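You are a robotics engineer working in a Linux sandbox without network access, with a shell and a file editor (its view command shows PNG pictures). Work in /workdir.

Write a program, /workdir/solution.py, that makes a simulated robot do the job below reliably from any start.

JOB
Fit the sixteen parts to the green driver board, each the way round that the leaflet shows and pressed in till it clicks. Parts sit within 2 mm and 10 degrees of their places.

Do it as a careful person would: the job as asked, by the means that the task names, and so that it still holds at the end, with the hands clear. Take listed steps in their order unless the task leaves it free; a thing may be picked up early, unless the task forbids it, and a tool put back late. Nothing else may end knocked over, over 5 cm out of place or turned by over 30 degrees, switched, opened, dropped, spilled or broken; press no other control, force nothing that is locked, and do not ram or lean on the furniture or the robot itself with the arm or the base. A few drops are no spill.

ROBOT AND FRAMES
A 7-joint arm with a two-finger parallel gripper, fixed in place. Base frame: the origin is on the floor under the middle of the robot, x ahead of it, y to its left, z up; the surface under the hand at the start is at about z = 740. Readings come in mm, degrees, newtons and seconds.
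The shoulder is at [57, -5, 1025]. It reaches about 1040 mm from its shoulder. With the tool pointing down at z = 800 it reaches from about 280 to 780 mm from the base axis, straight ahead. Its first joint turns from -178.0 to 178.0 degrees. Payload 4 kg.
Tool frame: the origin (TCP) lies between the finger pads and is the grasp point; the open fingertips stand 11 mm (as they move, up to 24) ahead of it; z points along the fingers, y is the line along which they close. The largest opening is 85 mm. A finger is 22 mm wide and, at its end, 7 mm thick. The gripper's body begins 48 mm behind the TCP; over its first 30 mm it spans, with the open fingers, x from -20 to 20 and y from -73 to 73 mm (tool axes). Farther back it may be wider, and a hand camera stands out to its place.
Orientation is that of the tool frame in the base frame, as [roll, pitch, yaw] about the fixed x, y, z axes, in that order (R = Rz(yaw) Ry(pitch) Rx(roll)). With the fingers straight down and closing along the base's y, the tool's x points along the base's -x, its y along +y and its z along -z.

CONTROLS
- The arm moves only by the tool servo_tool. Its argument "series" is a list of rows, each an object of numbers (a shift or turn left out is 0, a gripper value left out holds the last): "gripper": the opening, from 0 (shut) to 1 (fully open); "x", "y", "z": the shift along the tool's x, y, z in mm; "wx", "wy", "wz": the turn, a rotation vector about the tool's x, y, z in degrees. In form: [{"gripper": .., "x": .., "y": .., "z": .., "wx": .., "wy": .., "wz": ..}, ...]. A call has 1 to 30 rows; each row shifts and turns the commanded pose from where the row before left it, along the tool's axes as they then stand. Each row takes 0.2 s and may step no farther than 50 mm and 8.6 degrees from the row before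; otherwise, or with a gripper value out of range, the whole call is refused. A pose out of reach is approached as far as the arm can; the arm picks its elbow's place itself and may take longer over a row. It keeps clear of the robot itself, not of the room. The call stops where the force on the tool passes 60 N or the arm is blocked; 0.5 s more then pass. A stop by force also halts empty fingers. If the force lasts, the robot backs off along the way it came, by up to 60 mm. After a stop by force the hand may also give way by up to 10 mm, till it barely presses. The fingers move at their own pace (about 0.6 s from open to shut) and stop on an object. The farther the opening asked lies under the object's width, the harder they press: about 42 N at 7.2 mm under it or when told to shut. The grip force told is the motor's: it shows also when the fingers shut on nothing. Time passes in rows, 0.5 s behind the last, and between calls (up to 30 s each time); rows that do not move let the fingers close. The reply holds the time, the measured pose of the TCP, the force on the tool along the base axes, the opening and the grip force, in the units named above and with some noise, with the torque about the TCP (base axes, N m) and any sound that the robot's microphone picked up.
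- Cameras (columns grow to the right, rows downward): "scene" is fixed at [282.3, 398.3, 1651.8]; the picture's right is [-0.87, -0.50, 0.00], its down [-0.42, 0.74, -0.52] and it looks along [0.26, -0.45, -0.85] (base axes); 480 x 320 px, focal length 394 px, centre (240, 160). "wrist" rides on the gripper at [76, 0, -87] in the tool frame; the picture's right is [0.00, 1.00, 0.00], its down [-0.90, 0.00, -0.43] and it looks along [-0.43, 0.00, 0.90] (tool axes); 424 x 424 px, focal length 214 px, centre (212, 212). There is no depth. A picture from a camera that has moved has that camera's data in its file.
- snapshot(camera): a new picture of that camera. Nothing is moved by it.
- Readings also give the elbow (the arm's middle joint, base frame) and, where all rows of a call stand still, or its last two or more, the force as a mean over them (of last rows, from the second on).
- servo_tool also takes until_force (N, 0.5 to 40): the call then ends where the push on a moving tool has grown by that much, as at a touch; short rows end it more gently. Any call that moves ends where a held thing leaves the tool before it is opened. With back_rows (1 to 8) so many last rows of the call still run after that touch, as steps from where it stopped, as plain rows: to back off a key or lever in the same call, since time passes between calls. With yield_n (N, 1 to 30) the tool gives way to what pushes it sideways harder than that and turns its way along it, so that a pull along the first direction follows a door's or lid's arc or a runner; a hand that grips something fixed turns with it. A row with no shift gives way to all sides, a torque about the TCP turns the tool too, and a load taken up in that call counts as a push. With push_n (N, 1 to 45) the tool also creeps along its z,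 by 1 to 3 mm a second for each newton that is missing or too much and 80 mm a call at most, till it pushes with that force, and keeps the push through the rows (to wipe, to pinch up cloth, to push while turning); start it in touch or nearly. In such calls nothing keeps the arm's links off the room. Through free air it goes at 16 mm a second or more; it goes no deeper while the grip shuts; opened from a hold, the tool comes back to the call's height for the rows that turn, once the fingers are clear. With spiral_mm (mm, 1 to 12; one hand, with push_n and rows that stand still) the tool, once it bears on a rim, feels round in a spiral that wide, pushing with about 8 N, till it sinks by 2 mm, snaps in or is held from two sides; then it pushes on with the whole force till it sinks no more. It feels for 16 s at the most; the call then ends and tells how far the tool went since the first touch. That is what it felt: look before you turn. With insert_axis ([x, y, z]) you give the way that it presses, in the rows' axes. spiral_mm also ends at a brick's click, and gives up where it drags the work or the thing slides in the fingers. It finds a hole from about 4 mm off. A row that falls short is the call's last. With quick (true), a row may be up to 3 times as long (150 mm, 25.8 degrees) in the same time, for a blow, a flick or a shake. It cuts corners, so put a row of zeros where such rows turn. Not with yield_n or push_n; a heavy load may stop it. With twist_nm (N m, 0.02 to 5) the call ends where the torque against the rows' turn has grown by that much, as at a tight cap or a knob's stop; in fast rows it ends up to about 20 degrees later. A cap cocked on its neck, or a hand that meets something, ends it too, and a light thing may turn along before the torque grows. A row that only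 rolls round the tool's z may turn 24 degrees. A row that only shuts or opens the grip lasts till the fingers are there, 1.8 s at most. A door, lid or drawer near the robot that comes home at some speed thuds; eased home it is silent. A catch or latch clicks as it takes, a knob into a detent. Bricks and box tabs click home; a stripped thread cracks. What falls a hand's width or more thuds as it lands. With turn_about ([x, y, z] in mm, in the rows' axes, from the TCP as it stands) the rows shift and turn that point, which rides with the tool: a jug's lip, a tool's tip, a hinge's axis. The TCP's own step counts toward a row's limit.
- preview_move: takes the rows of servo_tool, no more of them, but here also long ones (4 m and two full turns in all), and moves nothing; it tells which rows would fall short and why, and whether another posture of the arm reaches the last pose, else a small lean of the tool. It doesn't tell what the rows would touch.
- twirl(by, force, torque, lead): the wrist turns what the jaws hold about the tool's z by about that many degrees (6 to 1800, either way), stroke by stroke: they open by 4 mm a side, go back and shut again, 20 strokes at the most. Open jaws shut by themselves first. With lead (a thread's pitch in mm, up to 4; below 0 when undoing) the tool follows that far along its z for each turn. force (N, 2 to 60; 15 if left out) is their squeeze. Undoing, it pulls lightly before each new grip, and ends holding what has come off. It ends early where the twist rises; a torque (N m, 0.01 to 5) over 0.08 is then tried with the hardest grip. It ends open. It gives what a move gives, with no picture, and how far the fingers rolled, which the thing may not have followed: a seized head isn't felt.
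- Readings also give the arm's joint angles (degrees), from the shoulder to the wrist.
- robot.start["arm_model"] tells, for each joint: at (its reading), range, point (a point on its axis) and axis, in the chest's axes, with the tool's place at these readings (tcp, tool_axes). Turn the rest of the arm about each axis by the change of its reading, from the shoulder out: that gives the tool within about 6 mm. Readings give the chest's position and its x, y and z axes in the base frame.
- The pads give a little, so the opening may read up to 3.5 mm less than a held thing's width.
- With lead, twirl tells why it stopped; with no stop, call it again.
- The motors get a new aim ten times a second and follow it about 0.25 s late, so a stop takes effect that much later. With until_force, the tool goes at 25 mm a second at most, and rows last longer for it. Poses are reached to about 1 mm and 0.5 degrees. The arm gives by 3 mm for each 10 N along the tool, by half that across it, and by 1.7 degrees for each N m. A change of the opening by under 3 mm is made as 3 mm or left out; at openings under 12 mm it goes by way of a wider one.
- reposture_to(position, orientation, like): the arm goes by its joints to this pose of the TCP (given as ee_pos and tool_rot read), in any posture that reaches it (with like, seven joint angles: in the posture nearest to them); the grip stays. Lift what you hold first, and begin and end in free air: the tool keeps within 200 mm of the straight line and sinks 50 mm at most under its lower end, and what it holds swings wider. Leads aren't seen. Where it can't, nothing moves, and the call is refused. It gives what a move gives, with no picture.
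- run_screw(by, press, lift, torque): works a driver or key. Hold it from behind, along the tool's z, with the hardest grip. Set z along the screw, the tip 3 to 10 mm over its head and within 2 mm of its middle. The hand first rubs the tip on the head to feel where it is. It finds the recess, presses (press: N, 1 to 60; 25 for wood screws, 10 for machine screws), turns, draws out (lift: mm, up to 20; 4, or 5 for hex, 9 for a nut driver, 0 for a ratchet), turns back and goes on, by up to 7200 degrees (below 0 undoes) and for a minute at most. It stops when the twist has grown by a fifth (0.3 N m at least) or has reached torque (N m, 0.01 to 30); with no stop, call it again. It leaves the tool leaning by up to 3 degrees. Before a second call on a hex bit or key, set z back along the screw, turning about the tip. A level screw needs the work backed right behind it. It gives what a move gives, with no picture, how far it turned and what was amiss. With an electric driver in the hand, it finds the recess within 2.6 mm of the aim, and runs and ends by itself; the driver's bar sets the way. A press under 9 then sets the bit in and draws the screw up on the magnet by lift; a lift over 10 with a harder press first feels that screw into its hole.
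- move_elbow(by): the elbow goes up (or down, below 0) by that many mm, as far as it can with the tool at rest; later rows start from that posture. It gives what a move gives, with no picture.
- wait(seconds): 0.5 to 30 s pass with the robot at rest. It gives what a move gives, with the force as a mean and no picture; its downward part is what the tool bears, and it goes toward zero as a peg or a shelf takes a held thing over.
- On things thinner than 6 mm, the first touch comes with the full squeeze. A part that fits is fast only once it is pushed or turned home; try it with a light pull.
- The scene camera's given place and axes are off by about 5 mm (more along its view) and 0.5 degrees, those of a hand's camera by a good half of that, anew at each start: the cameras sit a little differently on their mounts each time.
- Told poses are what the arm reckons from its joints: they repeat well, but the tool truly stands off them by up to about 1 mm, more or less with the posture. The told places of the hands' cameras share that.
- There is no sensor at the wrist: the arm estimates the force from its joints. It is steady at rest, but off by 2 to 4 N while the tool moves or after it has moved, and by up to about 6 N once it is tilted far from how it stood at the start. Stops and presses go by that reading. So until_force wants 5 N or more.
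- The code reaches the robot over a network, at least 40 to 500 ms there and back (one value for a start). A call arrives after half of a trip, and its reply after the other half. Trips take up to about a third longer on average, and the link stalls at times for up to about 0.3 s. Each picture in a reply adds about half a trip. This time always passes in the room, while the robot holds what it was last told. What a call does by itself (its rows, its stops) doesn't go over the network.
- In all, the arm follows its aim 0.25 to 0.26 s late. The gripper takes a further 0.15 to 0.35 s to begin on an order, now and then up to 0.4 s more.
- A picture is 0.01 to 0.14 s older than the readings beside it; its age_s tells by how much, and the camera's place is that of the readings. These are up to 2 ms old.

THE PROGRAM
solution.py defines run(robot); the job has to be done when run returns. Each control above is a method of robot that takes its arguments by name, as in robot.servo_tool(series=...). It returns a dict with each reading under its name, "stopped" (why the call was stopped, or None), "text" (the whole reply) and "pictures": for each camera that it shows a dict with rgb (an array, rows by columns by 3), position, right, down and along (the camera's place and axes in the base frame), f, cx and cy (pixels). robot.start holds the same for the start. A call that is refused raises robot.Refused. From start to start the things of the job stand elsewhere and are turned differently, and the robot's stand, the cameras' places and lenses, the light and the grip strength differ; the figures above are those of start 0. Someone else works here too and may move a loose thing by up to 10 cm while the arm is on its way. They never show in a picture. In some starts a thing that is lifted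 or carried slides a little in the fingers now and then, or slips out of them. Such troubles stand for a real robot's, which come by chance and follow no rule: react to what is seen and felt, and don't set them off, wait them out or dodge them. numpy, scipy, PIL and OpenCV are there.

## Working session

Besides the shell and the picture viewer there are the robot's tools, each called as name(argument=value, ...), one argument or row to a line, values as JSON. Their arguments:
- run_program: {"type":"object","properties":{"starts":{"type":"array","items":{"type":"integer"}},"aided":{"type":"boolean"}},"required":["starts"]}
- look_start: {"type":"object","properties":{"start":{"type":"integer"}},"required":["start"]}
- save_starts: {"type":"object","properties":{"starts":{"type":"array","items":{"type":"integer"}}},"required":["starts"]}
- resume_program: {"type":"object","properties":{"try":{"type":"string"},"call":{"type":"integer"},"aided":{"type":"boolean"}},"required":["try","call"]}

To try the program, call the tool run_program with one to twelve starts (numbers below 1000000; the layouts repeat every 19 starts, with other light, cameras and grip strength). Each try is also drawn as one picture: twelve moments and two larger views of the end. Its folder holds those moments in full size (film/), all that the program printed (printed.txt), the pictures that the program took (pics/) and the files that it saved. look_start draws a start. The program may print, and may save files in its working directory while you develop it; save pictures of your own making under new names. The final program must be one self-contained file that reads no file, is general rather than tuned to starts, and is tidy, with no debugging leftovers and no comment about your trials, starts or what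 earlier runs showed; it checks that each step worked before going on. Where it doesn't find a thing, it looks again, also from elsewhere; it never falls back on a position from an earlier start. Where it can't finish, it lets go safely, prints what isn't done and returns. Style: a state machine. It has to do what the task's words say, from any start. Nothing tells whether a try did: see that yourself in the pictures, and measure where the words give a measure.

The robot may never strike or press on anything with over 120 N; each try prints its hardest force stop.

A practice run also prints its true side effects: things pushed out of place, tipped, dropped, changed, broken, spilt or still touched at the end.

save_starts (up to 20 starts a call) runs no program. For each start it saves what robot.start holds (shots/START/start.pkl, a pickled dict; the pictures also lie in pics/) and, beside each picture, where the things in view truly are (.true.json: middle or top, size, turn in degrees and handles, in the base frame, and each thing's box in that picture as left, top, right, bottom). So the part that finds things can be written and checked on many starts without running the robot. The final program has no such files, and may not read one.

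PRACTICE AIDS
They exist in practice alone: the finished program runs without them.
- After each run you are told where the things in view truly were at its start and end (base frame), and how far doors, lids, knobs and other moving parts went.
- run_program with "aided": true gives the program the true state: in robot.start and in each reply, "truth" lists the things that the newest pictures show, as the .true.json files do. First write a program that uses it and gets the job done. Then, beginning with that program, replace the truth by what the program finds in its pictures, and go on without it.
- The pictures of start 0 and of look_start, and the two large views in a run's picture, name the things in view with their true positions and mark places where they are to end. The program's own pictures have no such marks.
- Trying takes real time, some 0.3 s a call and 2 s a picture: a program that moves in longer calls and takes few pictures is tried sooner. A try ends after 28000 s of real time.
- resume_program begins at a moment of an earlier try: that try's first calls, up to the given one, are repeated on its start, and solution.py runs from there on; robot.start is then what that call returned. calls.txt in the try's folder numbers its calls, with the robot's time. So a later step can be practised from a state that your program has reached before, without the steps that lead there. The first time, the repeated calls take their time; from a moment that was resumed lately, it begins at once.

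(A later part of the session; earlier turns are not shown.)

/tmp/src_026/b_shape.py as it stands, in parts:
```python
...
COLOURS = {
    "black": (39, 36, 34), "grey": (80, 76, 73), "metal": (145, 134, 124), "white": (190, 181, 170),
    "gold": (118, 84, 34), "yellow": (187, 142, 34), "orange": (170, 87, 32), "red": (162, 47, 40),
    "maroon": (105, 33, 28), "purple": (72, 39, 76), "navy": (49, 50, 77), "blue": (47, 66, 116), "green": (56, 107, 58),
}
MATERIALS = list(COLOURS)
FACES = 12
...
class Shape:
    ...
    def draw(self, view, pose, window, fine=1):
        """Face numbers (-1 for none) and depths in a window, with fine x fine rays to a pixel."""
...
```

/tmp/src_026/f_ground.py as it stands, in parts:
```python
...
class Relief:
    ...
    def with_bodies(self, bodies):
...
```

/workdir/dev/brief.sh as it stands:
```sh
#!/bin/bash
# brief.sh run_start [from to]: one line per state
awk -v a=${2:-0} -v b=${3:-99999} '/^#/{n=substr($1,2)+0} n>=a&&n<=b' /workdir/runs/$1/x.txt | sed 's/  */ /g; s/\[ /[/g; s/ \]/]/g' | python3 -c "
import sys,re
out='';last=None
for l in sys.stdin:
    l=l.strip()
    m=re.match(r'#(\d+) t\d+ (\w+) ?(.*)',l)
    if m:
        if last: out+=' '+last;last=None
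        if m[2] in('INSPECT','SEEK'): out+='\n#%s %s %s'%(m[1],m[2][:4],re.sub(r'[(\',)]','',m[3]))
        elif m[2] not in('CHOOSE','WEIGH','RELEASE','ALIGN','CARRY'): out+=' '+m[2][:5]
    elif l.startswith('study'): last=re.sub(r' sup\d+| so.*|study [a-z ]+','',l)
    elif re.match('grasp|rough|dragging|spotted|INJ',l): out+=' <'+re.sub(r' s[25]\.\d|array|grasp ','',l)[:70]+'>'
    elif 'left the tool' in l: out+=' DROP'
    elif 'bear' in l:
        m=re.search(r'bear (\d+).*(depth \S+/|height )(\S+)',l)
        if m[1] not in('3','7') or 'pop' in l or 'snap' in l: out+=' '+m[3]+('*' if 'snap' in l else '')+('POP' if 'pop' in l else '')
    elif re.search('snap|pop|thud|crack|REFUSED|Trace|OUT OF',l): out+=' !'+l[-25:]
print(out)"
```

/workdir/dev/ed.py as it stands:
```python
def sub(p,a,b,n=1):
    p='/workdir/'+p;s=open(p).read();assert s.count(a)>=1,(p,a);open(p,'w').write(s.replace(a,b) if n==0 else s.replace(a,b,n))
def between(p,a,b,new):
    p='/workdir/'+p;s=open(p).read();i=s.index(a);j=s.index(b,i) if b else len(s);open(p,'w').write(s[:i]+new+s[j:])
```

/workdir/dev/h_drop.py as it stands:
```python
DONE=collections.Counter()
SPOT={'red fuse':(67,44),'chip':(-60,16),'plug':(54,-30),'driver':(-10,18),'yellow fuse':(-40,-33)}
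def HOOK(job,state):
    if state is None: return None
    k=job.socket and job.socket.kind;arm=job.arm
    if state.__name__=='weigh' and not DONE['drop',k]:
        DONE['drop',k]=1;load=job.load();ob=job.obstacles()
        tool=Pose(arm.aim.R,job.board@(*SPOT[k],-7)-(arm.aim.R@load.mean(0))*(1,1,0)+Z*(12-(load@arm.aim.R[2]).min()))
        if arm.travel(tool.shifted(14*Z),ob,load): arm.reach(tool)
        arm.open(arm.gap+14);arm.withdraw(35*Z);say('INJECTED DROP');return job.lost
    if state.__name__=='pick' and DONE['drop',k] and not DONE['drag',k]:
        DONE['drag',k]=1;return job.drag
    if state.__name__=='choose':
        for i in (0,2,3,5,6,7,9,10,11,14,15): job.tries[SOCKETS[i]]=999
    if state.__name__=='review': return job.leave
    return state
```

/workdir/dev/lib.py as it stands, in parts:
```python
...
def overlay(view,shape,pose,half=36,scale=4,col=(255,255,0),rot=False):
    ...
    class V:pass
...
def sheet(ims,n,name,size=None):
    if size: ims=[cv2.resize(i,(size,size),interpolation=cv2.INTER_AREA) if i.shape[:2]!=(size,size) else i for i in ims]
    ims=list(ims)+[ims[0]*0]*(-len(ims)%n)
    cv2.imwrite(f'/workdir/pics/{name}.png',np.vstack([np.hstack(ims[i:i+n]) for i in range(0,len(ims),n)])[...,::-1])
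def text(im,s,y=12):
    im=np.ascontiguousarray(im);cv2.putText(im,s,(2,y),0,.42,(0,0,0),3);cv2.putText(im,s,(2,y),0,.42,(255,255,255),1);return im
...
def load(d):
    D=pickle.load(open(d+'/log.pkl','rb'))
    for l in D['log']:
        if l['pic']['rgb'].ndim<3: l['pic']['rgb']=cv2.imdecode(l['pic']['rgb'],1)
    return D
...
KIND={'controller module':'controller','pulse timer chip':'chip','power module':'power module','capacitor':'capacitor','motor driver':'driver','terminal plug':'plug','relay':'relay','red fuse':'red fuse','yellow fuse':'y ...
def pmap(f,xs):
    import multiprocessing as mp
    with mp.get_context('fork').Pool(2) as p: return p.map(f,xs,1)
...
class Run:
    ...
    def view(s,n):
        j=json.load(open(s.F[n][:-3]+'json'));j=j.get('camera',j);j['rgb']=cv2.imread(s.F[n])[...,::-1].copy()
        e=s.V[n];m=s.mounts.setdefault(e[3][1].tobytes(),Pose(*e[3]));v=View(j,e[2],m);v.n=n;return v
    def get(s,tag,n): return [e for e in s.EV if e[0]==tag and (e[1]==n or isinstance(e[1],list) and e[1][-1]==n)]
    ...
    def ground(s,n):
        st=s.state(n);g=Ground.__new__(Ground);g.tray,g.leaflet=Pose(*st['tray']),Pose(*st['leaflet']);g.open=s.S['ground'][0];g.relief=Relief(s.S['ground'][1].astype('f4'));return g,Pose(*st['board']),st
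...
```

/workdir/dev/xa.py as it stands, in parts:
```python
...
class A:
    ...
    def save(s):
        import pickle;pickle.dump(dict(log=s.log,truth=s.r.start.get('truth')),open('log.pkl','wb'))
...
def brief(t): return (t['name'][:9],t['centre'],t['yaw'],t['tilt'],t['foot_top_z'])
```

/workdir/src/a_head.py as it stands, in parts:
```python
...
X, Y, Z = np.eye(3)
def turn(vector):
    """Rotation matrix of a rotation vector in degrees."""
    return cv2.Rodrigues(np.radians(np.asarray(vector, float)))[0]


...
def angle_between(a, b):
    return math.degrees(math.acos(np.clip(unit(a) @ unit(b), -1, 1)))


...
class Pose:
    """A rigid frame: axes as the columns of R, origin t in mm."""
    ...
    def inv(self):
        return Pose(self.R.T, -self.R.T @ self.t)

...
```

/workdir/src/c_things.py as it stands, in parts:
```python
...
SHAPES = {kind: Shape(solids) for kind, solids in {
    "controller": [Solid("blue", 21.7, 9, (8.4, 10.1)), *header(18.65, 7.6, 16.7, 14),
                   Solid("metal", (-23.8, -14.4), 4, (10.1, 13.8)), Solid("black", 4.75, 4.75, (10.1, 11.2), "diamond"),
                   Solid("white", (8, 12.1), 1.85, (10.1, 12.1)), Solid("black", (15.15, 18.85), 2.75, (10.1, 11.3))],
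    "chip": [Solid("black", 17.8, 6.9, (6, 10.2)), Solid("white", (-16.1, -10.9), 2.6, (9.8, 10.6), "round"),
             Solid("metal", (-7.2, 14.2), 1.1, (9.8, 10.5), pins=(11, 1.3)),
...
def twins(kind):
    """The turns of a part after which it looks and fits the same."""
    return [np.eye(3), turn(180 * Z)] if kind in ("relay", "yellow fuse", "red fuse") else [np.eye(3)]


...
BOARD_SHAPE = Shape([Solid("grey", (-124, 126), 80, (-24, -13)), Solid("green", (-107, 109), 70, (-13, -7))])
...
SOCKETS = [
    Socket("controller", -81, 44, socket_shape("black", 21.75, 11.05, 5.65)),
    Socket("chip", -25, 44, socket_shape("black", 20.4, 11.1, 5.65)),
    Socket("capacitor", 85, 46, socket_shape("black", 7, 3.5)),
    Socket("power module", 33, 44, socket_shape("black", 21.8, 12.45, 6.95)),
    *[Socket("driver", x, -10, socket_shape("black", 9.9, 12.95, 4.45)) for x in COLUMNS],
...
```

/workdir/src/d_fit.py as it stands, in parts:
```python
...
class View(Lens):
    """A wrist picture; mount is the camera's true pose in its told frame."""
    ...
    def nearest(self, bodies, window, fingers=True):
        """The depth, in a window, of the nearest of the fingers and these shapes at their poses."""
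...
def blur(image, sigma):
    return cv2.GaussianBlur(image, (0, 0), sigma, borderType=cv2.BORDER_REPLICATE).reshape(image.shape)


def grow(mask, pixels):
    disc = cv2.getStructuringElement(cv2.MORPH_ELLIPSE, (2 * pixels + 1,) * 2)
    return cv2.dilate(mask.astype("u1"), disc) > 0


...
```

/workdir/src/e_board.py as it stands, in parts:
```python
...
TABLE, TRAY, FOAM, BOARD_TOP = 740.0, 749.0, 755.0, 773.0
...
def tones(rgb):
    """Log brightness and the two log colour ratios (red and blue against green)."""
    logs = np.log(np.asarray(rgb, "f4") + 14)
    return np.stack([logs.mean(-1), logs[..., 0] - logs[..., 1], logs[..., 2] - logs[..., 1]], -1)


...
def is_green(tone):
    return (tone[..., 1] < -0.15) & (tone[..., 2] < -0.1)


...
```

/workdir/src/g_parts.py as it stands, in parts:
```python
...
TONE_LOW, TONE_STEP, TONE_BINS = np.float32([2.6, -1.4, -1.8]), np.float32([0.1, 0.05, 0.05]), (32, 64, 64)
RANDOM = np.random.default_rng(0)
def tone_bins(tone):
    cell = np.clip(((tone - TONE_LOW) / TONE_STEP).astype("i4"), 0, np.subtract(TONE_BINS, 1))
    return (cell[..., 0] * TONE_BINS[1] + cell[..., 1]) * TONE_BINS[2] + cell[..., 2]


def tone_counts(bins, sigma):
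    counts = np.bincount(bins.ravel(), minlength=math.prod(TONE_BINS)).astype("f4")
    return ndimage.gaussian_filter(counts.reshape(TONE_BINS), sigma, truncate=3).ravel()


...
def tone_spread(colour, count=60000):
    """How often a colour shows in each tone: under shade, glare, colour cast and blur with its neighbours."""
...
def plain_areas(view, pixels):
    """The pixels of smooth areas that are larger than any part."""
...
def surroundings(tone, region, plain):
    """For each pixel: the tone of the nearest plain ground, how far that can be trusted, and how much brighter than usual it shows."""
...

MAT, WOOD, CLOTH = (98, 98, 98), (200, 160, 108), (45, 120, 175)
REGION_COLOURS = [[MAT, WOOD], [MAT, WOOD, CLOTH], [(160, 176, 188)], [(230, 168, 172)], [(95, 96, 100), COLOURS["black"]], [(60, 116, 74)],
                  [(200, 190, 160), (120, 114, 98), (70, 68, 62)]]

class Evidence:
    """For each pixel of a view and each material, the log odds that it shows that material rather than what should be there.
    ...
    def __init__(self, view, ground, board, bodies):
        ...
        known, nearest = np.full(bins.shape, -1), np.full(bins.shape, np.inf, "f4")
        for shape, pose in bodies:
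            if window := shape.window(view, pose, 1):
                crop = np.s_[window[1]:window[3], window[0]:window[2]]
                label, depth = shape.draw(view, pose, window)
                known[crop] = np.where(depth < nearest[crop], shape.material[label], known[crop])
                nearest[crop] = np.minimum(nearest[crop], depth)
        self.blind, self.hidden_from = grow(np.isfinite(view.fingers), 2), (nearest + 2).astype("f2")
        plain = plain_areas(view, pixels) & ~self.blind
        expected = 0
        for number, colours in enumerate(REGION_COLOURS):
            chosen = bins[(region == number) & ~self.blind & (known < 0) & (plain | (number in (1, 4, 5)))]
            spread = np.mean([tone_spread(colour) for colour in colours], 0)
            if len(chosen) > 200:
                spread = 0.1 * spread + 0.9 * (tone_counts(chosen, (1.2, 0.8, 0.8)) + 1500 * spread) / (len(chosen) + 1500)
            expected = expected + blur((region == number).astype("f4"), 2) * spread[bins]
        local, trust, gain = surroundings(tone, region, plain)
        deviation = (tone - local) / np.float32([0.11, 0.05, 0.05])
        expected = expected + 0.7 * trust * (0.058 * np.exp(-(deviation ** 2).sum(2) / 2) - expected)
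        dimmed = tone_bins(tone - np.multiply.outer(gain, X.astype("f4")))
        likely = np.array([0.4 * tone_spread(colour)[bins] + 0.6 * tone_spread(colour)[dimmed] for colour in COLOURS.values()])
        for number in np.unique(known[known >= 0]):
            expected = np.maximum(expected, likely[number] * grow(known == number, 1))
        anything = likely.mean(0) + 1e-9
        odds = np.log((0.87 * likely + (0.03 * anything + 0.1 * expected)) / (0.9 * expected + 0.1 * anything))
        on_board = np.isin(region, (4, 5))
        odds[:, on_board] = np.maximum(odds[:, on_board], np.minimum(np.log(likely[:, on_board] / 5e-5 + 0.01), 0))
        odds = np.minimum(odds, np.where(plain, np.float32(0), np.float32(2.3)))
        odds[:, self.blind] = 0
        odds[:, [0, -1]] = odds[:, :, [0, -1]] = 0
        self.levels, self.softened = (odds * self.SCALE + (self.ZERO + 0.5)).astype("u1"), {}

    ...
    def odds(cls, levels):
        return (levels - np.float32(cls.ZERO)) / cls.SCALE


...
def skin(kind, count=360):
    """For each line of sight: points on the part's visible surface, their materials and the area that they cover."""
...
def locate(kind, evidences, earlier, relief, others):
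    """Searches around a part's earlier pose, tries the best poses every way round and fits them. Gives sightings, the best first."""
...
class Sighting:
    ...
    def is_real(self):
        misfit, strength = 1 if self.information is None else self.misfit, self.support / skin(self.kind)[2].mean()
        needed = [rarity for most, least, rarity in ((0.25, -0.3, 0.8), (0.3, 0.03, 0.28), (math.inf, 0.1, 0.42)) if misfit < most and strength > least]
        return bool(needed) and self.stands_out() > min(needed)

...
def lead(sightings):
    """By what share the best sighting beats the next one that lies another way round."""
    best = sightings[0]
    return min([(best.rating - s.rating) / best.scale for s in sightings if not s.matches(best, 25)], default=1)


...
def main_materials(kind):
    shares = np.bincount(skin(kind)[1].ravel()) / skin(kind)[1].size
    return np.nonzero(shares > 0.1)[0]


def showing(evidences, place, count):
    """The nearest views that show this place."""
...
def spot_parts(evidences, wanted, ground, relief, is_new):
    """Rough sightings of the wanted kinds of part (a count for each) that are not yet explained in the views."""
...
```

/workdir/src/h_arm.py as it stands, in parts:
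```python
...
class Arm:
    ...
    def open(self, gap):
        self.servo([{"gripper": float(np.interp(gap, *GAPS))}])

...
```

View /workdir/pics/t.png

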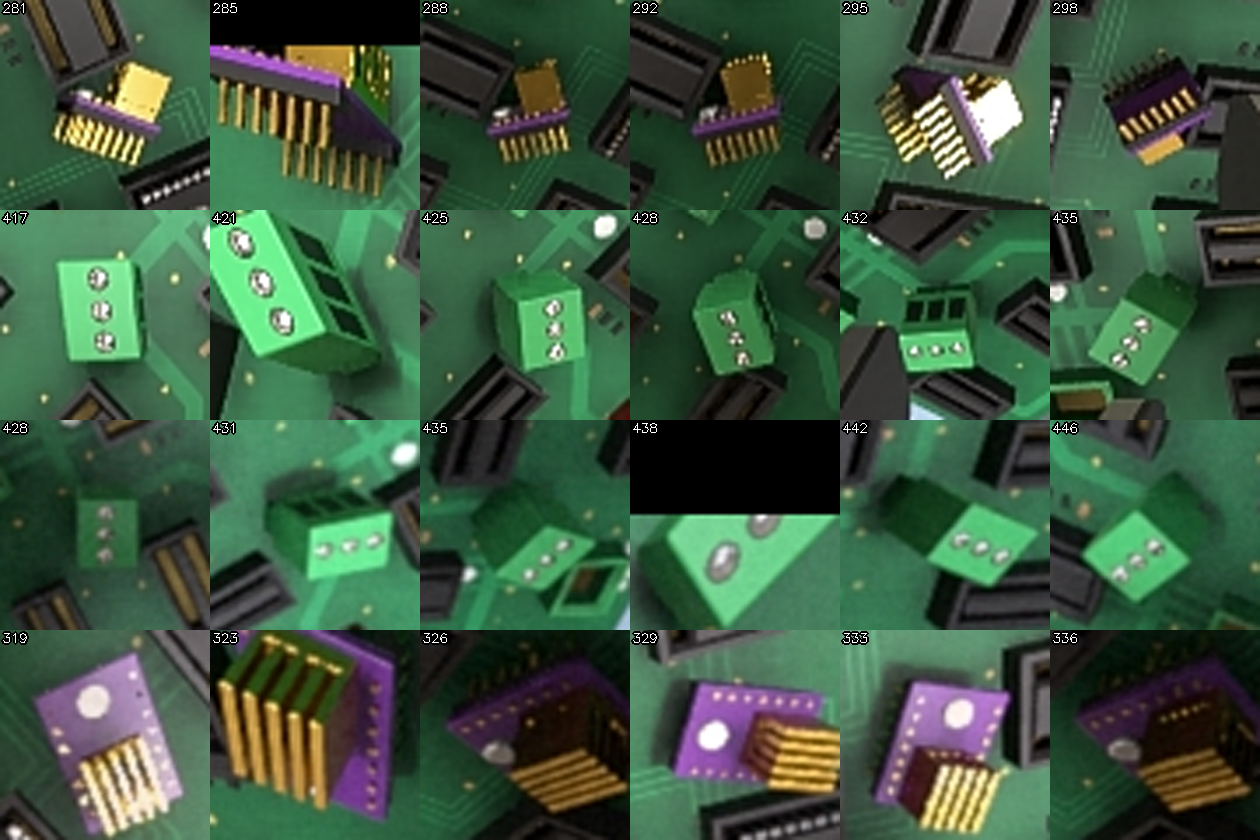

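```bash
cd /workdir
cat dev/s2.py; grep -n "^COLOURS" -A6 src/b_shape.py; cat > /tmp/t.py <<'E'
exec(open('dev/lib.py').read())
# statistics of the PCB's deviation from its local tone
def local_pcb(view,mask):
    size=int(35*view.f/np.linalg.norm(view.camera.t[2]-766))|1
    w=mask.astype('f4');fill=blur(view.rgb*w[...,None],size/4)/(blur(w,size/4)[...,None]+1e-4)
    return cv2.medianBlur(np.where(mask[...,None],view.rgb,fill).clip(0,255).astype('u1'),size)
D=[];ims=[];L=[]
for d in sorted(glob.glob('runs/028*')+glob.glob('runs/030*')):
    R=Run(d[5:]);e=[e for e in R.EV if e[0]=='board'][0];B=R.ground(100)[1]
    for n in e[1][:5]:
        v=R.view(n);lab=BOARD_SHAPE.draw(v,B,(0,0,424,424))[0]
        m=(lab>=FACES)&~grow(np.isfinite(v.nearest([(s.shape,B@s.mouth) for s in SOCKETS],(0,0,424,424))),2);m=~grow(~m,1)
        loc=local_pcb(v,m&is_green(tones(blur(v.rgb,.8))+(0,-.08,-.06)));D.append((tones(v.rgb)-tones(loc))[m]);L.append(loc[m][::50])
        if n==e[1][1]: ims+=[v.rgb,loc]
sheet(ims[:12],6,'t',220)
D=np.vstack(D);L=np.vstack(L);print(np.percentile(L,[1,10,50,90,99],axis=0),np.percentile(tones(L),[1,10,50,90,99],axis=0))
D=D[::20];K=5;mu=np.array([[0,0,0],[.12,-.1,-.05],[-.3,0,0],[.5,.3,.1],[.05,0,0]]);sd=np.array([[.05,.03,.03],[.08,.05,.05],[.2,.06,.05],[.4,.2,.2],[.15,.08,.08]]);w=np.ones(K)/K
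for _ in range(80):
    p=w*np.exp(-(((D[:,None]-mu)/sd)**2).sum(2)/2)/sd.prod(1);p/=p.sum(1,keepdims=True)+1e-300
    w=p.mean(0);mu=p.T@D/p.sum(0)[:,None];sd=np.sqrt(p.T@D**2/p.sum(0)[:,None]-mu**2)
np.set_printoptions(precision=3);print(np.c_[w,mu,sd])
E
python3 /tmp/t.py
```

```text
exec(open('dev/lib.py').read())
# fitted parts treated as unknown: are they spotted and located on the board?
def one(dd):
    R=Run(dd[5:]);out=[];keys=sorted(k for k in R.S if k!='ground');VV=[]
    for n in keys:
        if n in R.V and R.F[n] and not R.get('hand',n) and R.get('local',n): VV.append((n,R.view(n),R.S[n]))
    G,B,st=R.ground(keys[-1])
    for i in (0,1,2,3,4,8,9,10,12):
        s=SOCKETS[i];kind=s.kind
        if len(sys.argv)>1 and kind not in sys.argv[1:]: continue
        vs=[(np.linalg.norm(v.camera.t-Pose(*S['board'])@s.mouth.t),n,v,S) for n,v,S in VV if i in S['fitted'] and s in sockets_in_view(v,Pose(*S['board']))]
        vs=sorted(vs,key=lambda x:x[0])[:3]
        if len(vs)<3: continue
        def bod(S): b=Pose(*S['board']);return [(k.shape,b@k.mouth) for k in SOCKETS]+[(SHAPES[SOCKETS[j].kind],b@Pose(*p)) for j,p in S['fitted'].items() if j!=i]
        E=[Evidence(v,G,Pose(*S['board']),bod(S)) for _,n,v,S in vs];S=vs[0][3];B=Pose(*S['board']);bodies=bod(max(vs,key=lambda x:x[1])[3])
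        rel=G.relief.with_bodies([(BOARD_SHAPE,B)]+[b for b in bodies if b[0] is not s.shape]);true=B@Pose(*S['fitted'][i]);mid=true@SHAPES[kind].middle
        f=spot_parts(E,{kind:1},G,rel,lambda p:(np.abs((B.inv()@p.middle)[:2])<(140,100)).all())
        d=np.linalg.norm(f[0].middle-mid) if f else -1
        r=locate(kind,E,f[0].pose if 0<d<20 else Pose(turn(RANDOM.normal(size=3)*90),mid+RANDOM.normal(size=3)*3)@Pose(t=-SHAPES[kind].middle),rel,bodies);b=r[0]
        T=Sighting(kind,*refine(kind,[e.view for e in E],true,bodies),E,rel)
        out.append((kind,dd[-2:],d,b.matches(T) and np.linalg.norm(b.middle-mid)<2.5,b.is_real(),T.is_real(),T.support/skin(kind)[2].mean(),T.misfit,T.stands_out(),b.support/skin(kind)[2].mean(),b.misfit))
        def om(e):
            uv=e.view.project(mid)[0].astype(int);lab=SHAPES[kind].draw(e.view,true,(0,0,424,424))[0];m=np.where(lab>=0,SHAPES[kind].material[lab],main_materials(kind)[-1])
            o=e.odds(np.take_along_axis(e.levels,m[None],0)[0]);v=View.__new__(View);v.__dict__=dict(e.view.__dict__);v.rgb=np.dstack([np.clip(-o*110,0,255),np.clip(o*110,0,255),0*o]).astype('u1');return overlay(v,SHAPES[kind],true,half=26,scale=2,col=(255,255,255))
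        out[-1]+=([text(x,'%s %.2f %d'%(dd[-2:],out[-1][6],out[-1][3])) for e in E[:2] for x in (overlay(e.view,SHAPES[kind],b.pose,half=26,scale=2),om(e))],)
    return out
D=sum(pmap(one,sorted(glob.glob('runs/028*'))),[])
for k in SHAPES:
    x=[d for d in D if d[0]==k]
    if x:
        a=np.array([d[2:-1] for d in x],float);print(k[:6],len(x),'spot',((a[:,0]>0)&(a[:,0]<20)).sum(),'false',(a[:,0]>20).sum(),'located',a[:,1].sum(),'&real',(a[:,1]*a[:,2]).sum(),'true real',a[:,3].sum(),'sup',np.percentile(a[:,4],[0,50]),'mis',np.percentile(a[:,5],[50,100]),'so',np.percentile(a[:,6],[0,50]))
sheet([i for d in D[:24] for i in d[-1]],12,'a')
3:COLOURS = {
4-    "black": (39, 36, 34), "grey": (80, 76, 73), "metal": (145, 134, 124), "white": (190, 181, 170),
5-    "gold": (118, 84, 34), "yellow": (187, 142, 34), "orange": (170, 87, 32), "red": (162, 47, 40),
6-    "maroon": (105, 33, 28), "purple": (72, 39, 76), "navy": (49, 50, 77), "blue": (47, 66, 116), "green": (56, 107, 58),
7-}
8-MATERIALS = list(COLOURS)
9-FACES = 12
[[ 24.  54.  31.]
 [ 37.  77.  49.]
 [ 64. 124.  82.]
 [ 98. 166. 119.]
 [114. 187. 132.]] [[ 3.88 -0.78 -0.46]
 [ 4.2  -0.69 -0.42]
 [ 4.61 -0.55 -0.34]
 [ 4.93 -0.41 -0.27]
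 [ 5.03 -0.34 -0.22]]
[[ 0.356  0.003 -0.012 -0.004  0.029  0.018  0.01 ]
 [ 0.258  0.016 -0.078 -0.033  0.111  0.048  0.021]
 [ 0.196 -0.017  0.023  0.015  0.051  0.019  0.011]
 [ 0.092  0.113  0.319  0.133  0.501  0.235  0.191]
 [ 0.098 -0.062  0.075  0.032  0.127  0.053  0.032]]
```

View /workdir/pics/t.png

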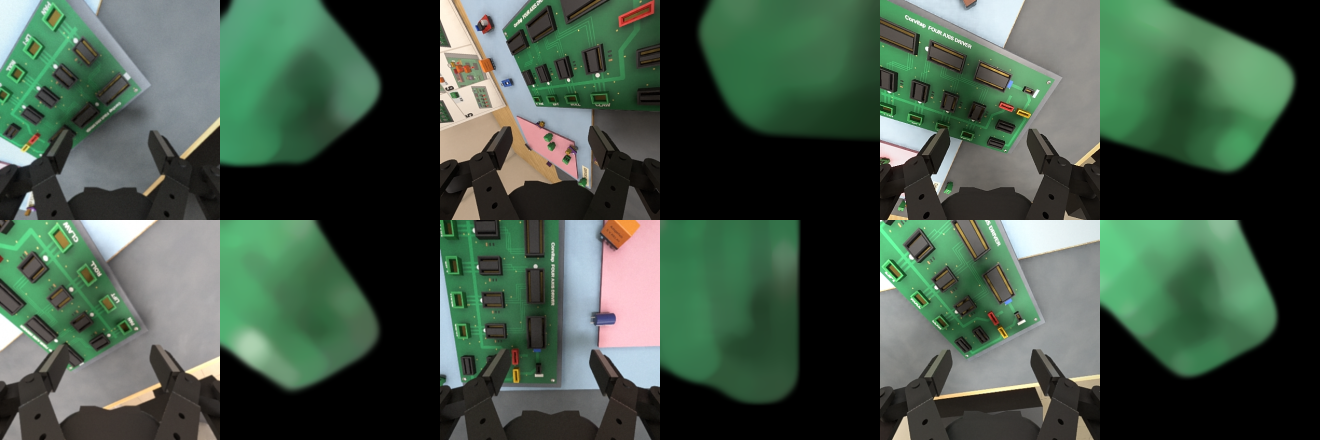

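```bash
cd /workdir && cat > dev/s7.py <<'E'
exec(open('dev/lib.py').read())
def local_pcb(view,mask):
    size=int(35*view.f/np.linalg.norm(view.camera.t[2]-766))|1
    w=mask.astype('f4');fill=blur(view.rgb*w[...,None],size/4)/(blur(w,size/4)[...,None]+1e-4)
    return cv2.medianBlur(np.where(mask[...,None],view.rgb,fill).clip(0,255).astype('u1'),size)
def one(d):
    R=Run(d[5:]);out=[]
    keys=sorted(k for k in R.S if k!='ground')
    ns=[n for n in keys if n in R.V and R.F[n] and R.get('local',n) and not R.get('hand',n)]+[n for e in R.EV if e[0]=='board' and e[1][0]>200 for n in e[1][-4:]][:8]
    for n in ns:
        if not os.path.exists(R.F[n]): continue
        v=R.view(n);G,B,st=R.ground(n);lab=BOARD_SHAPE.draw(v,B,(0,0,424,424))[0]
        parts=[(SHAPES[SOCKETS[i].kind],B@Pose(*p)) for i,p in st['fitted'].items()];bodies=[(s.shape,B@s.mouth) for s in SOCKETS]+parts
        near=v.nearest(bodies,(0,0,424,424));m=(lab>=FACES)&~grow(np.isfinite(near),2);m=~grow(~m,1)
        loc=local_pcb(v,m&is_green(tones(blur(v.rgb,.8))+(0,-.08,-.06)))
        out.append(np.c_[np.full(m.sum(),-1),np.zeros(m.sum()),v.rgb[m],loc[m]][::40])
        for sh,p in parts:
            l,dp=sh.draw(v,p,(0,0,424,424));ok=(l>=0)&(dp<=near+.01)&~grow(l<0,1)&(dp<260)&(loc[...,1]>15)
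            out.append(np.c_[sh.material[l[ok]],(sh.normals[l[ok]]@p.R[2]),v.rgb[ok],loc[ok]][::3])
    return np.vstack(out).astype('f4')
D=np.vstack(pmap(one,sorted(glob.glob('runs/028*')+glob.glob('runs/030*'))));np.save('/tmp/px.npy',D);print(D.shape)
E
python3 dev/s7.py; cat > /tmp/t.py <<'E'
exec(open('dev/lib.py').read())
D=np.load('/tmp/px.npy');t=tones(D[:,2:5]);l=tones(D[:,5:8]);dev=t-l
g=(D[:,6]+5)/(124+5);n=tones(D[:,2:5]/g[:,None])
for i,m in [(-1,'pcb')]+list(enumerate(MATERIALS)):
    for up in (0,1):
        k=(D[:,0]==i)&((D[:,1]>.7)==up)
        if k.sum()>100: print('%-7s up%d %6d'%(m,up,k.sum()),'nom',tones(COLOURS.get(m,(60,116,74))),'raw',np.median(t[k],0),t[k].std(0),'norm',np.median(n[k],0),n[k].std(0),*(('dev',np.median(dev[k],0),dev[k].std(0)) if m in('green','pcb') else ()))
ims=[]
for a,b in ((0,1),(2,1)):
  for k in (D[:,0]==-1,(D[:,0]==12)&(D[:,1]>.7),(D[:,0]==12)&(D[:,1]<.7)):
    H=np.histogram2d(dev[k,b],dev[k,a],100,[[-.6,.6],[-.9,.9] if a==0 else [-.4,.4]])[0];H=np.clip(np.log(H/H.sum()+1e-7)+11,0,8)*31;ims.append(cv2.applyColorMap(cv2.resize(H.astype('u1'),(300,300),interpolation=0),cv2.COLORMAP_JET)[...,::-1])
sheet(ims,3,'t')
E
python3 /tmp/t.py
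```

```text
(233800, 8)
pcb     up0  57173 nom [ 4.55 -0.56 -0.39] raw [ 4.59 -0.5  -0.34] [0.36 0.16 0.09] norm [ 4.64 -0.51 -0.34] [0.21 0.16 0.1 ] dev [-0. -0. -0.] [0.19 0.12 0.07]
black   up0  10812 nom [ 3.92  0.06 -0.04] raw [ 3.78  0.06 -0.06] [0.51 0.39 0.22] norm [ 3.91  0.07 -0.07] [0.51 0.4  0.23]
black   up1  28429 nom [ 3.92  0.06 -0.04] raw [ 4.44  0.05 -0.04] [0.35 0.11 0.09] norm [ 4.43  0.05 -0.04] [0.26 0.11 0.1 ]
metal   up0   4352 nom [ 5.    0.07 -0.07] raw [ 4.54  0.07 -0.08] [0.52 0.29 0.24] norm [ 4.57  0.07 -0.08] [0.51 0.3  0.25]
metal   up1  11332 nom [ 5.    0.07 -0.07] raw [ 5.29  0.02 -0.04] [0.43 0.12 0.12] norm [ 5.32  0.02 -0.04] [0.4  0.12 0.12]
white   up0   1305 nom [ 5.27  0.05 -0.06] raw [5.05 0.04 0.08] [0.33 0.17 0.2 ] norm [5.07 0.04 0.09] [0.34 0.18 0.2 ]
white   up1   3685 nom [ 5.27  0.05 -0.06] raw [5.48 0.01 0.  ] [0.29 0.06 0.08] norm [5.49 0.01 0.  ] [0.29 0.06 0.08]
gold    up0  10076 nom [ 4.45  0.3  -0.71] raw [ 4.2   0.29 -0.29] [0.41 0.23 0.47] norm [ 4.28  0.29 -0.3 ] [0.39 0.24 0.49]
gold    up1  13416 nom [ 4.45  0.3  -0.71] raw [ 4.84  0.19 -0.48] [0.52 0.2  0.49] norm [ 4.95  0.19 -0.48] [0.48 0.21 0.53]
yellow  up0   2138 nom [ 4.74  0.25 -1.18] raw [ 4.25  0.21 -1.21] [0.4  0.08 0.31] norm [ 4.31  0.22 -1.25] [0.4  0.08 0.35]
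yellow  up1    768 nom [ 4.74  0.25 -1.18] raw [ 5.23  0.08 -0.83] [0.3  0.11 0.42] norm [ 5.19  0.08 -0.83] [0.17 0.11 0.44]
orange  up0   1745 nom [ 4.55  0.6  -0.79] raw [ 4.21  0.57 -0.93] [0.32 0.13 0.31] norm [ 4.5   0.6  -1.08] [0.36 0.14 0.39]
orange  up1   3179 nom [ 4.55  0.6  -0.79] raw [ 4.64  0.6  -0.86] [0.3  0.13 0.3 ] norm [ 4.92  0.62 -0.92] [0.2  0.14 0.39]
red     up0    990 nom [ 4.42  1.06 -0.12] raw [ 3.9   0.89 -0.31] [0.36 0.18 0.12] norm [ 3.95  0.93 -0.33] [0.35 0.2  0.14]
red     up1    485 nom [ 4.42  1.06 -0.12] raw [ 4.72  0.91 -0.12] [0.34 0.28 0.06] norm [ 4.86  0.93 -0.12] [0.22 0.3  0.06]
maroon  up0   1138 nom [ 4.12  0.93 -0.11] raw [ 4.26  0.77 -0.11] [0.49 0.19 0.1 ] norm [ 4.32  0.78 -0.11] [0.46 0.18 0.1 ]
maroon  up1  10965 nom [ 4.12  0.93 -0.11] raw [ 4.7   0.72 -0.1 ] [0.34 0.21 0.1 ] norm [ 4.7   0.73 -0.1 ] [0.24 0.22 0.11]
purple  up0   1983 nom [4.31 0.48 0.53] raw [4.14 0.38 0.46] [0.45 0.15 0.18] norm [4.23 0.39 0.47] [0.42 0.16 0.18]
purple  up1  14319 nom [4.31 0.48 0.53] raw [4.75 0.34 0.36] [0.4  0.14 0.2 ] norm [4.84 0.34 0.37] [0.3  0.15 0.21]
navy    up0   6367 nom [ 4.27 -0.02  0.35] raw [ 3.91 -0.23  0.22] [0.3  0.23 0.17] norm [ 3.87 -0.23  0.22] [0.29 0.23 0.17]
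navy    up1    892 nom [ 4.27 -0.02  0.35] raw [ 4.74 -0.03  0.13] [0.45 0.11 0.14] norm [ 4.77 -0.03  0.13] [0.45 0.12 0.14]
blue    up0   2745 nom [ 4.45 -0.27  0.49] raw [ 4.14 -0.15  0.45] [0.48 0.42 0.19] norm [ 4.16 -0.16  0.45] [0.49 0.41 0.19]
blue    up1  22308 nom [ 4.45 -0.27  0.49] raw [ 4.86 -0.3   0.44] [0.29 0.15 0.11] norm [ 4.89 -0.3   0.45] [0.19 0.14 0.11]
green   up0  10767 nom [ 4.44 -0.55 -0.52] raw [ 4.1  -0.71 -0.57] [0.28 0.14 0.09] norm [ 4.33 -0.76 -0.59] [0.31 0.15 0.1 ] dev [-0.25 -0.17 -0.19] [0.33 0.16 0.1 ]
green   up1  12431 nom [ 4.44 -0.55 -0.52] raw [ 4.71 -0.55 -0.47] [0.29 0.15 0.1 ] norm [ 5.   -0.57 -0.49] [0.2  0.16 0.11] dev [ 0.35 -0.07 -0.13] [0.2  0.16 0.09]
```

View /workdir/pics/t.png

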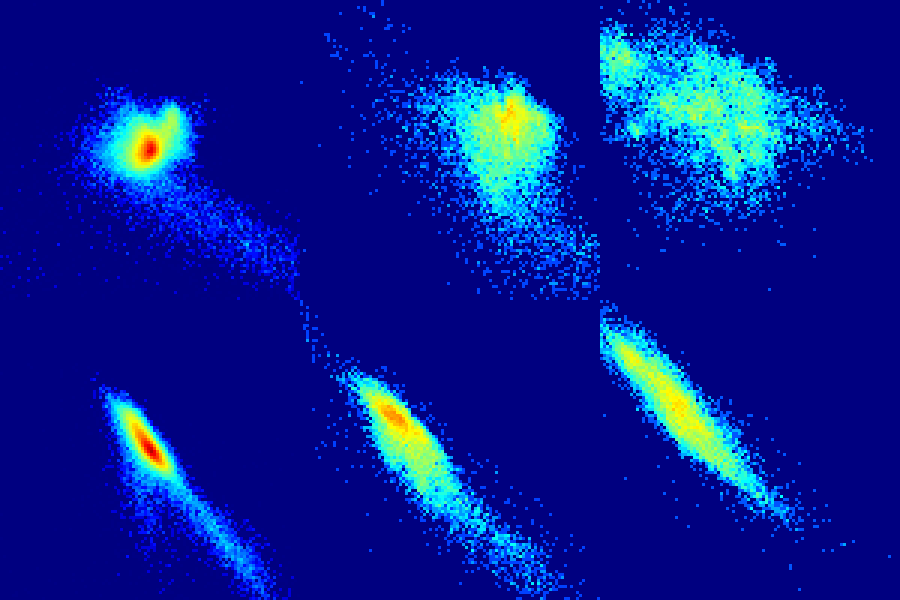

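```bash
cd /workdir && cp -r src /tmp/src_before_board && cat > /tmp/t.py <<'E'
exec(open('dev/lib.py').read())
D=np.load('/tmp/px.npy');dev=tones(D[:,2:5])-tones(D[:,5:8]);np.set_printoptions(precision=3)
k=(D[:,0]==-1)&(np.abs(dev[:,1])<.2)&(np.abs(dev[:,2]-.42*dev[:,1])<.05);print(np.polyfit(dev[k,1],dev[k,2],1))
dev[:,2]-=.42*dev[:,1]
def em(X,mu,sd):
    mu,sd=np.array(mu,float),np.array(sd,float);w=np.ones(len(mu))/len(mu)
    for _ in range(150):
        p=w*np.exp(-(((X[:,None]-mu)/sd)**2).sum(2)/2)/sd.prod(1);p/=p.sum(1,keepdims=True)+1e-300
        w=p.mean(0);mu=p.T@X/p.sum(0)[:,None];sd=np.sqrt(p.T@X**2/p.sum(0)[:,None]-mu**2)
    print(np.c_[w,mu,sd])
em(dev[D[:,0]==-1],[[0,0,0],[.15,-.12,0],[-.15,0,0],[.5,.3,0]],[[.05,.03,.02],[.05,.05,.02],[.15,.06,.02],[.4,.2,.2]])
em(dev[D[:,0]==12],[[.35,-.1,-.1],[-.2,-.15,-.1],[.3,.2,0]],[[.1,.1,.05],[.3,.1,.05],[.4,.3,.2]])
E
python3 /tmp/t.py
cat > dev/s8.py <<'E'
exec(open('dev/lib.py').read())
import re
# loose parts on the board: spotting (seek views) and locating (inspect views)
def cases(d):
    R=Run(d);segs=[(int(m[1]),m[2]) for m in re.finditer(r'^#(\d+) t\d+ (\w+)',open(R.d+'/x.txt').read(),re.M)];out=[]
    for (a,name),(b,_) in zip(segs,segs[1:]):
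        ns=[n for n in sorted(R.V) if a<n<=b and R.F[n] and os.path.exists(R.F[n])]
        if name not in('SEEK','INSPECT') or len(ns)<3: continue
        G,B,st=R.ground(a);T={}
        for n in ns:
            for t in R.V[n][4] or []:
                k=KIND.get(t['name']);q=B.inv()@np.array(t['centre'],float)
                if k and abs(q[0])<125 and abs(q[1])<80 and q[2]<25 and not any(SOCKETS[i].kind==k and np.linalg.norm((SOCKETS[i].mouth.t-q)[:2])<4 for i in st['fitted']): T[k,tuple(np.round(np.array(t['centre'])/6))]=t
        for (k,_),t in T.items():
            c=np.array(t['centre'],float)
            if name=='SEEK' or any(e[0]=='study' and e[1][-1]==ns[-1] and e[2]==k and np.linalg.norm(Pose(*e[3])@SHAPES[k].middle-c)<20 for e in R.EV): out.append((d,name,a,ns[-10:],k,t))
    return out
def one(c):
    d,name,a,ns,kind,t=c;R=Run(d);G,B,st=R.ground(a);mid=np.array(t['centre'],float);RANDOM.bit_generator.state=np.random.default_rng(1).bit_generator.state
    fixed=[(k.shape,B@k.mouth) for k in SOCKETS]+[(SHAPES[SOCKETS[i].kind],B@Pose(*p)) for i,p in st['fitted'].items()]
    loose=[(SHAPES[p[0]],Pose(*p[1])) for p in st['loose'] if np.linalg.norm(Pose(*p[1])@SHAPES[p[0]].middle-mid)>25 or p[0]!=kind]
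    rel=G.relief.with_bodies([(BOARD_SHAPE,B)]+fixed);E=[Evidence(R.view(n),G,B,fixed+loose) for n in ns];area=skin(kind)[2].mean()
    f=spot_parts(E,{kind:1},G,rel,lambda p:all(np.linalg.norm(p.middle-q@s.middle)>9 for s,q in loose));dd=np.linalg.norm(f[0].middle-mid) if f else -1
    near=showing(E,mid,6)
    if not near: return None
    r=locate(kind,near,f[0].pose if 0<dd<15 else Pose(turn(RANDOM.normal(size=3)*90),mid+RANDOM.normal(size=3)*3)@Pose(t=-SHAPES[kind].middle),rel,fixed+loose);b=r[0]
    tilt=angle_between(b.pose.R[:,2],Z);yaw=math.degrees(math.atan2(b.pose.R[1,0],b.pose.R[0,0]));per=180 if len(twins(kind))>1 else 360
    ok=np.linalg.norm(b.middle-mid)<4 and abs(tilt-t.get('tilt',0))<10 and (abs((yaw-t['yaw']+per/2)%per-per/2)<15 or abs(b.pose.R[2,0])>.9)
    line='%s %s%d %-6s spot %4.0f s%.2f | ok%d real%d s%.2f m%.2f l%.2f d%.1f t%d/%d'%(d[1:3]+'_'+d[9:],name[0],a,kind[:6],dd,f[0].support/area if f else 0,ok,b.is_real(),b.support/area,b.misfit,lead(r),np.linalg.norm(b.middle-mid),tilt,t.get('tilt',0))
    def om(e):
        lab=SHAPES[kind].draw(e.view,b.pose,(0,0,424,424))[0];m=np.where(lab>=0,SHAPES[kind].material[lab],main_materials(kind)[-1])
        o=e.odds(np.take_along_axis(e.levels,m[None],0)[0]);v=View.__new__(View);v.__dict__=dict(e.view.__dict__);v.rgb=np.dstack([np.clip(-o*110,0,255),np.clip(o*110,0,255),0*o]).astype('u1');return overlay(v,SHAPES[kind],b.pose,half=40,scale=2,col=(255,255,255))
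    return line,0<dd<15,ok,b.is_real(),[text(x,line[:12]) for e in (near*2)[:2] for x in (overlay(e.view,SHAPES[kind],b.pose,half=40,scale=2),om(e))]
if not os.path.exists('/tmp/s8.pkl'):
    C=sum((cases(d[5:]) for d in sorted(glob.glob('runs/028*')+glob.glob('runs/03*'))),[]);seen=collections.Counter();K=[]
    for c in C:
        key=(c[0],c[1],c[4],tuple(np.round(np.array(c[5]['centre'])/8)));seen[key]+=1
        if seen[key]<=2: K.append(c)
    pickle.dump(K,open('/tmp/s8.pkl','wb'))
C=[c for c in pickle.load(open('/tmp/s8.pkl','rb')) if len(sys.argv)<2 or c[4].split()[-1] in sys.argv[1:]]
O=[o for o in pmap(one,C) if o];bad=[o for o in O if not all(o[1:4])]
print('\n'.join(o[0] for o in bad));print(len(O),'spot',sum(o[1] for o in O),'ok',sum(o[2] for o in O),'ok&real',sum(o[2] and o[3] for o in O))
if bad: sheet([i for o in bad[:12] for i in o[4]],8,'a')
E
time python3 dev/s8.py
```

```text
[0.419 0.001]
[[ 0.526 -0.004 -0.002  0.002  0.034  0.029  0.01 ]
 [ 0.124  0.114 -0.074  0.009  0.063  0.054  0.013]
 [ 0.266 -0.077 -0.007 -0.006  0.107  0.078  0.023]
 [ 0.084  0.161  0.314 -0.004  0.547  0.19   0.172]]
[[ 0.607  0.249 -0.074 -0.095  0.207  0.101  0.031]
 [ 0.307 -0.436 -0.238 -0.14   0.286  0.135  0.036]
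 [ 0.086  0.299  0.237 -0.057  0.396  0.172  0.08 ]]
28_12 I189 chip   spot  438 s0.39 | ok1 real1 s0.30 m0.30 l0.18 d1.2 t23/24
30_10 I301 driver spot  210 s0.24 | ok1 real1 s0.46 m0.45 l1.11 d1.3 t0/1
30_10 S424 plug   spot   -1 s0.00 | ok0 real0 s-0.14 m0.17 l0.08 d23.1 t93/1
30_10 S536 plug   spot   -1 s0.00 | ok0 real0 s-0.14 m0.18 l0.01 d22.8 t75/1
30_10 I777 red fu spot  254 s0.49 | ok1 real1 s0.20 m0.35 l0.10 d1.2 t87/88
30_6 S109 chip   spot   -1 s0.00 | ok1 real1 s0.85 m0.21 l0.07 d0.6 t175/179
30_6 I315 driver spot    0 s0.12 | ok1 real0 s0.05 m0.47 l0.96 d0.3 t1/1
30_6 I435 driver spot   86 s0.58 | ok1 real1 s0.47 m0.46 l0.51 d0.5 t94/95
30_6 S689 plug   spot    2 s0.84 | ok0 real1 s0.54 m0.52 l0.01 d1.8 t92/89
30_6 I710 plug   spot   80 s0.11 | ok1 real1 s0.08 m0.10 l0.32 d0.4 t87/89
30_6 I897 yellow spot    3 s0.55 | ok0 real1 s0.59 m0.63 l0.64 d1.3 t67/88
30_7 S86 chip   spot   80 s0.53 | ok0 real1 s0.63 m0.44 l0.01 d2.2 t146/145
30_7 S413 driver spot   -1 s0.00 | ok1 real1 s0.11 m0.60 l0.35 d2.0 t105/107
30_7 S413 plug   spot  317 s0.52 | ok1 real1 s-0.12 m0.22 l0.07 d2.2 t1/0
30_7 S607 plug   spot   -1 s0.00 | ok0 real0 s-0.09 m0.38 l0.04 d17.4 t127/0
48 spot 36 ok 42 ok&real 41
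real	0m50.244s
user	1m35.077s
sys	0m2.417s
```

```bash
cd /workdir && cat > /tmp/e.py <<'E'
exec(open('dev/ed.py').read())
g='src/g_parts.py'
sub(g,'''MAT, WOOD, CLOTH = (98''','''def board_tone(view, bare):
    """For each pixel, the tone that the board's green has around it, from the pixels where it is expected to be bare."""
    size = int(35 * view.f / max(view.camera.t[2] - BOARD_TOP, 70)) | 1
    bare = (bare & is_green(tones(blur(view.rgb, 0.8)) - (0, 0.08, 0.06)))[..., None].astype("f4")
    sums = np.dstack([view.rgb * bare, bare])
    sums = cv2.blur(sums, (size, size)) + 0.01 * cv2.blur(sums, (3 * size, 3 * size)) + np.float32([*PCB, 1]) * 1e-4
    return tones(cv2.medianBlur(np.where(bare, view.rgb, sums[..., :3] / sums[..., 3:]).clip(0, 255).astype("u1"), size))


def density(deviation, clusters):
    """How often, for each bin of tones, these deviations from the board's green occur in a mixture of clusters."""
    deviation = deviation - np.float32(0.42 * Z) * deviation[..., 1:2]
    return sum(share * TONE_STEP.prod() / (15.75 * math.prod(spread)) * np.exp(-(((deviation - np.float32(mean)) / np.float32(spread)) ** 2).sum(-1) / 2)
               for share, mean, spread in clusters)


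# Clusters of deviations in brightness, paleness and hue: the bare board with its tracks and shadows, and a plug's top and sides.
BOARD_CLUSTERS = [(0.52, (0, 0, 0), (0.04, 0.035, 0.013)), (0.13, (0.11, -0.075, 0.01), (0.07, 0.06, 0.015)), (0.27, (-0.08, 0, 0), (0.12, 0.085, 0.024))]
PLUG_CLUSTERS = [(0.6, (0.25, -0.07, -0.095), (0.22, 0.11, 0.035)), (0.3, (-0.42, -0.23, -0.135), (0.3, 0.14, 0.04))]
PCB, MAT, WOOD, CLOTH = (64, 124, 82), (98''')
sub(g,'''[(95, 96, 100), COLOURS["black"]], [(60, 116, 74)],
                  [(200''','''[(95, 96, 100), COLOURS["black"]],
                  [PCB, *(COLOURS[name] for name in ("white", "metal", "grey", "black", "gold"))], [(200''')
between(g,'''        plain = plain_areas(view, pixels) & ~self.blind
''','''        for number in np.unique(known''','''        plain, on_board = plain_areas(view, pixels) & ~self.blind, np.isin(region, (4, 5))
        green = board_tone(view, (region == 5) & ~grow(known >= 0, 2) & ~self.blind)
        expected = 0
        for number, colours in enumerate(REGION_COLOURS):
            chosen = bins[(region == number) & ~self.blind & (known < 0) & (plain | (number in (1, 4, 5)))]
            spread = np.mean([tone_spread(colour) for colour in colours], 0)
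            if len(chosen) > 200:
                spread = 0.1 * spread + 0.9 * (tone_counts(chosen, (1.2, 0.8, 0.8)) + 1500 * spread) / (len(chosen) + 1500) if number != 5 else spread
            spread = MARKS * spread[bins] + density(tone - green, BOARD_CLUSTERS) if number == 5 else spread[bins]
            expected = expected + blur((region == number).astype("f4"), 2) * spread
        local, trust, gain = surroundings(tone, region, plain)
        deviation = (tone - local) / np.float32([0.11, 0.05, 0.05])
        expected = expected + 0.7 * trust * (0.058 * np.exp(-(deviation ** 2).sum(2) / 2) - expected)
        light = green[..., 0] - tones(PCB)[0]
        lit, shaded = (tone_bins(tone - np.multiply.outer(by, X.astype("f4"))) for by in (np.where(on_board, light + 0.45, gain), on_board * (light - 0.2)))
        likely = np.array([0.6 * tone_spread(colour)[lit] + 0.4 * tone_spread(colour)[shaded] for colour in COLOURS.values()])
        likely[MATERIALS.index("green"), on_board] = 0.3 * likely[MATERIALS.index("green"), on_board] + 0.7 * density((tone - green)[on_board], PLUG_CLUSTERS)
''')
sub(g,'''        on_board = np.isin(region, (4, 5))
        odds[:, on_board]''','''        odds[:, on_board]''')
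sub(g,'''        odds = np.minimum(odds, np.where(plain,''','''        odds = np.minimum(odds, np.where(plain & ~on_board,''')
sub(g,"PLUG_CLUSTERS = [","MARKS = float(__import__('os').environ.get('MK',0.15))\nPLUG_CLUSTERS = [")
E
python3 /tmp/e.py && time python3 dev/s8.py
```

```text
28_12 I189 chip   spot  438 s0.39 | ok1 real1 s0.37 m0.34 l0.22 d1.1 t22/24
30_6 S109 chip   spot   -1 s0.00 | ok1 real1 s1.55 m0.21 l0.02 d0.7 t176/179
30_6 I133 chip   spot    2 s1.63 | ok0 real1 s1.66 m0.28 l0.02 d0.8 t175/179
30_6 I159 chip   spot    5 s1.63 | ok0 real1 s1.24 m0.42 l0.04 d1.1 t164/152
30_6 S689 plug   spot    3 s1.90 | ok0 real1 s1.91 m0.68 l0.00 d5.8 t84/89
30_7 I108 chip   spot    2 s1.12 | ok0 real1 s1.65 m0.58 l0.02 d1.3 t158/145
30_7 S413 plug   spot    2 s1.89 | ok0 real1 s1.78 m0.43 l0.08 d5.5 t90/0
30_7 S607 plug   spot    2 s1.87 | ok0 real1 s1.80 m0.67 l1.00 d2.4 t82/0
48 spot 46 ok 42 ok&real 42
real	0m54.124s
user	1m44.519s
sys	0m1.636s
```

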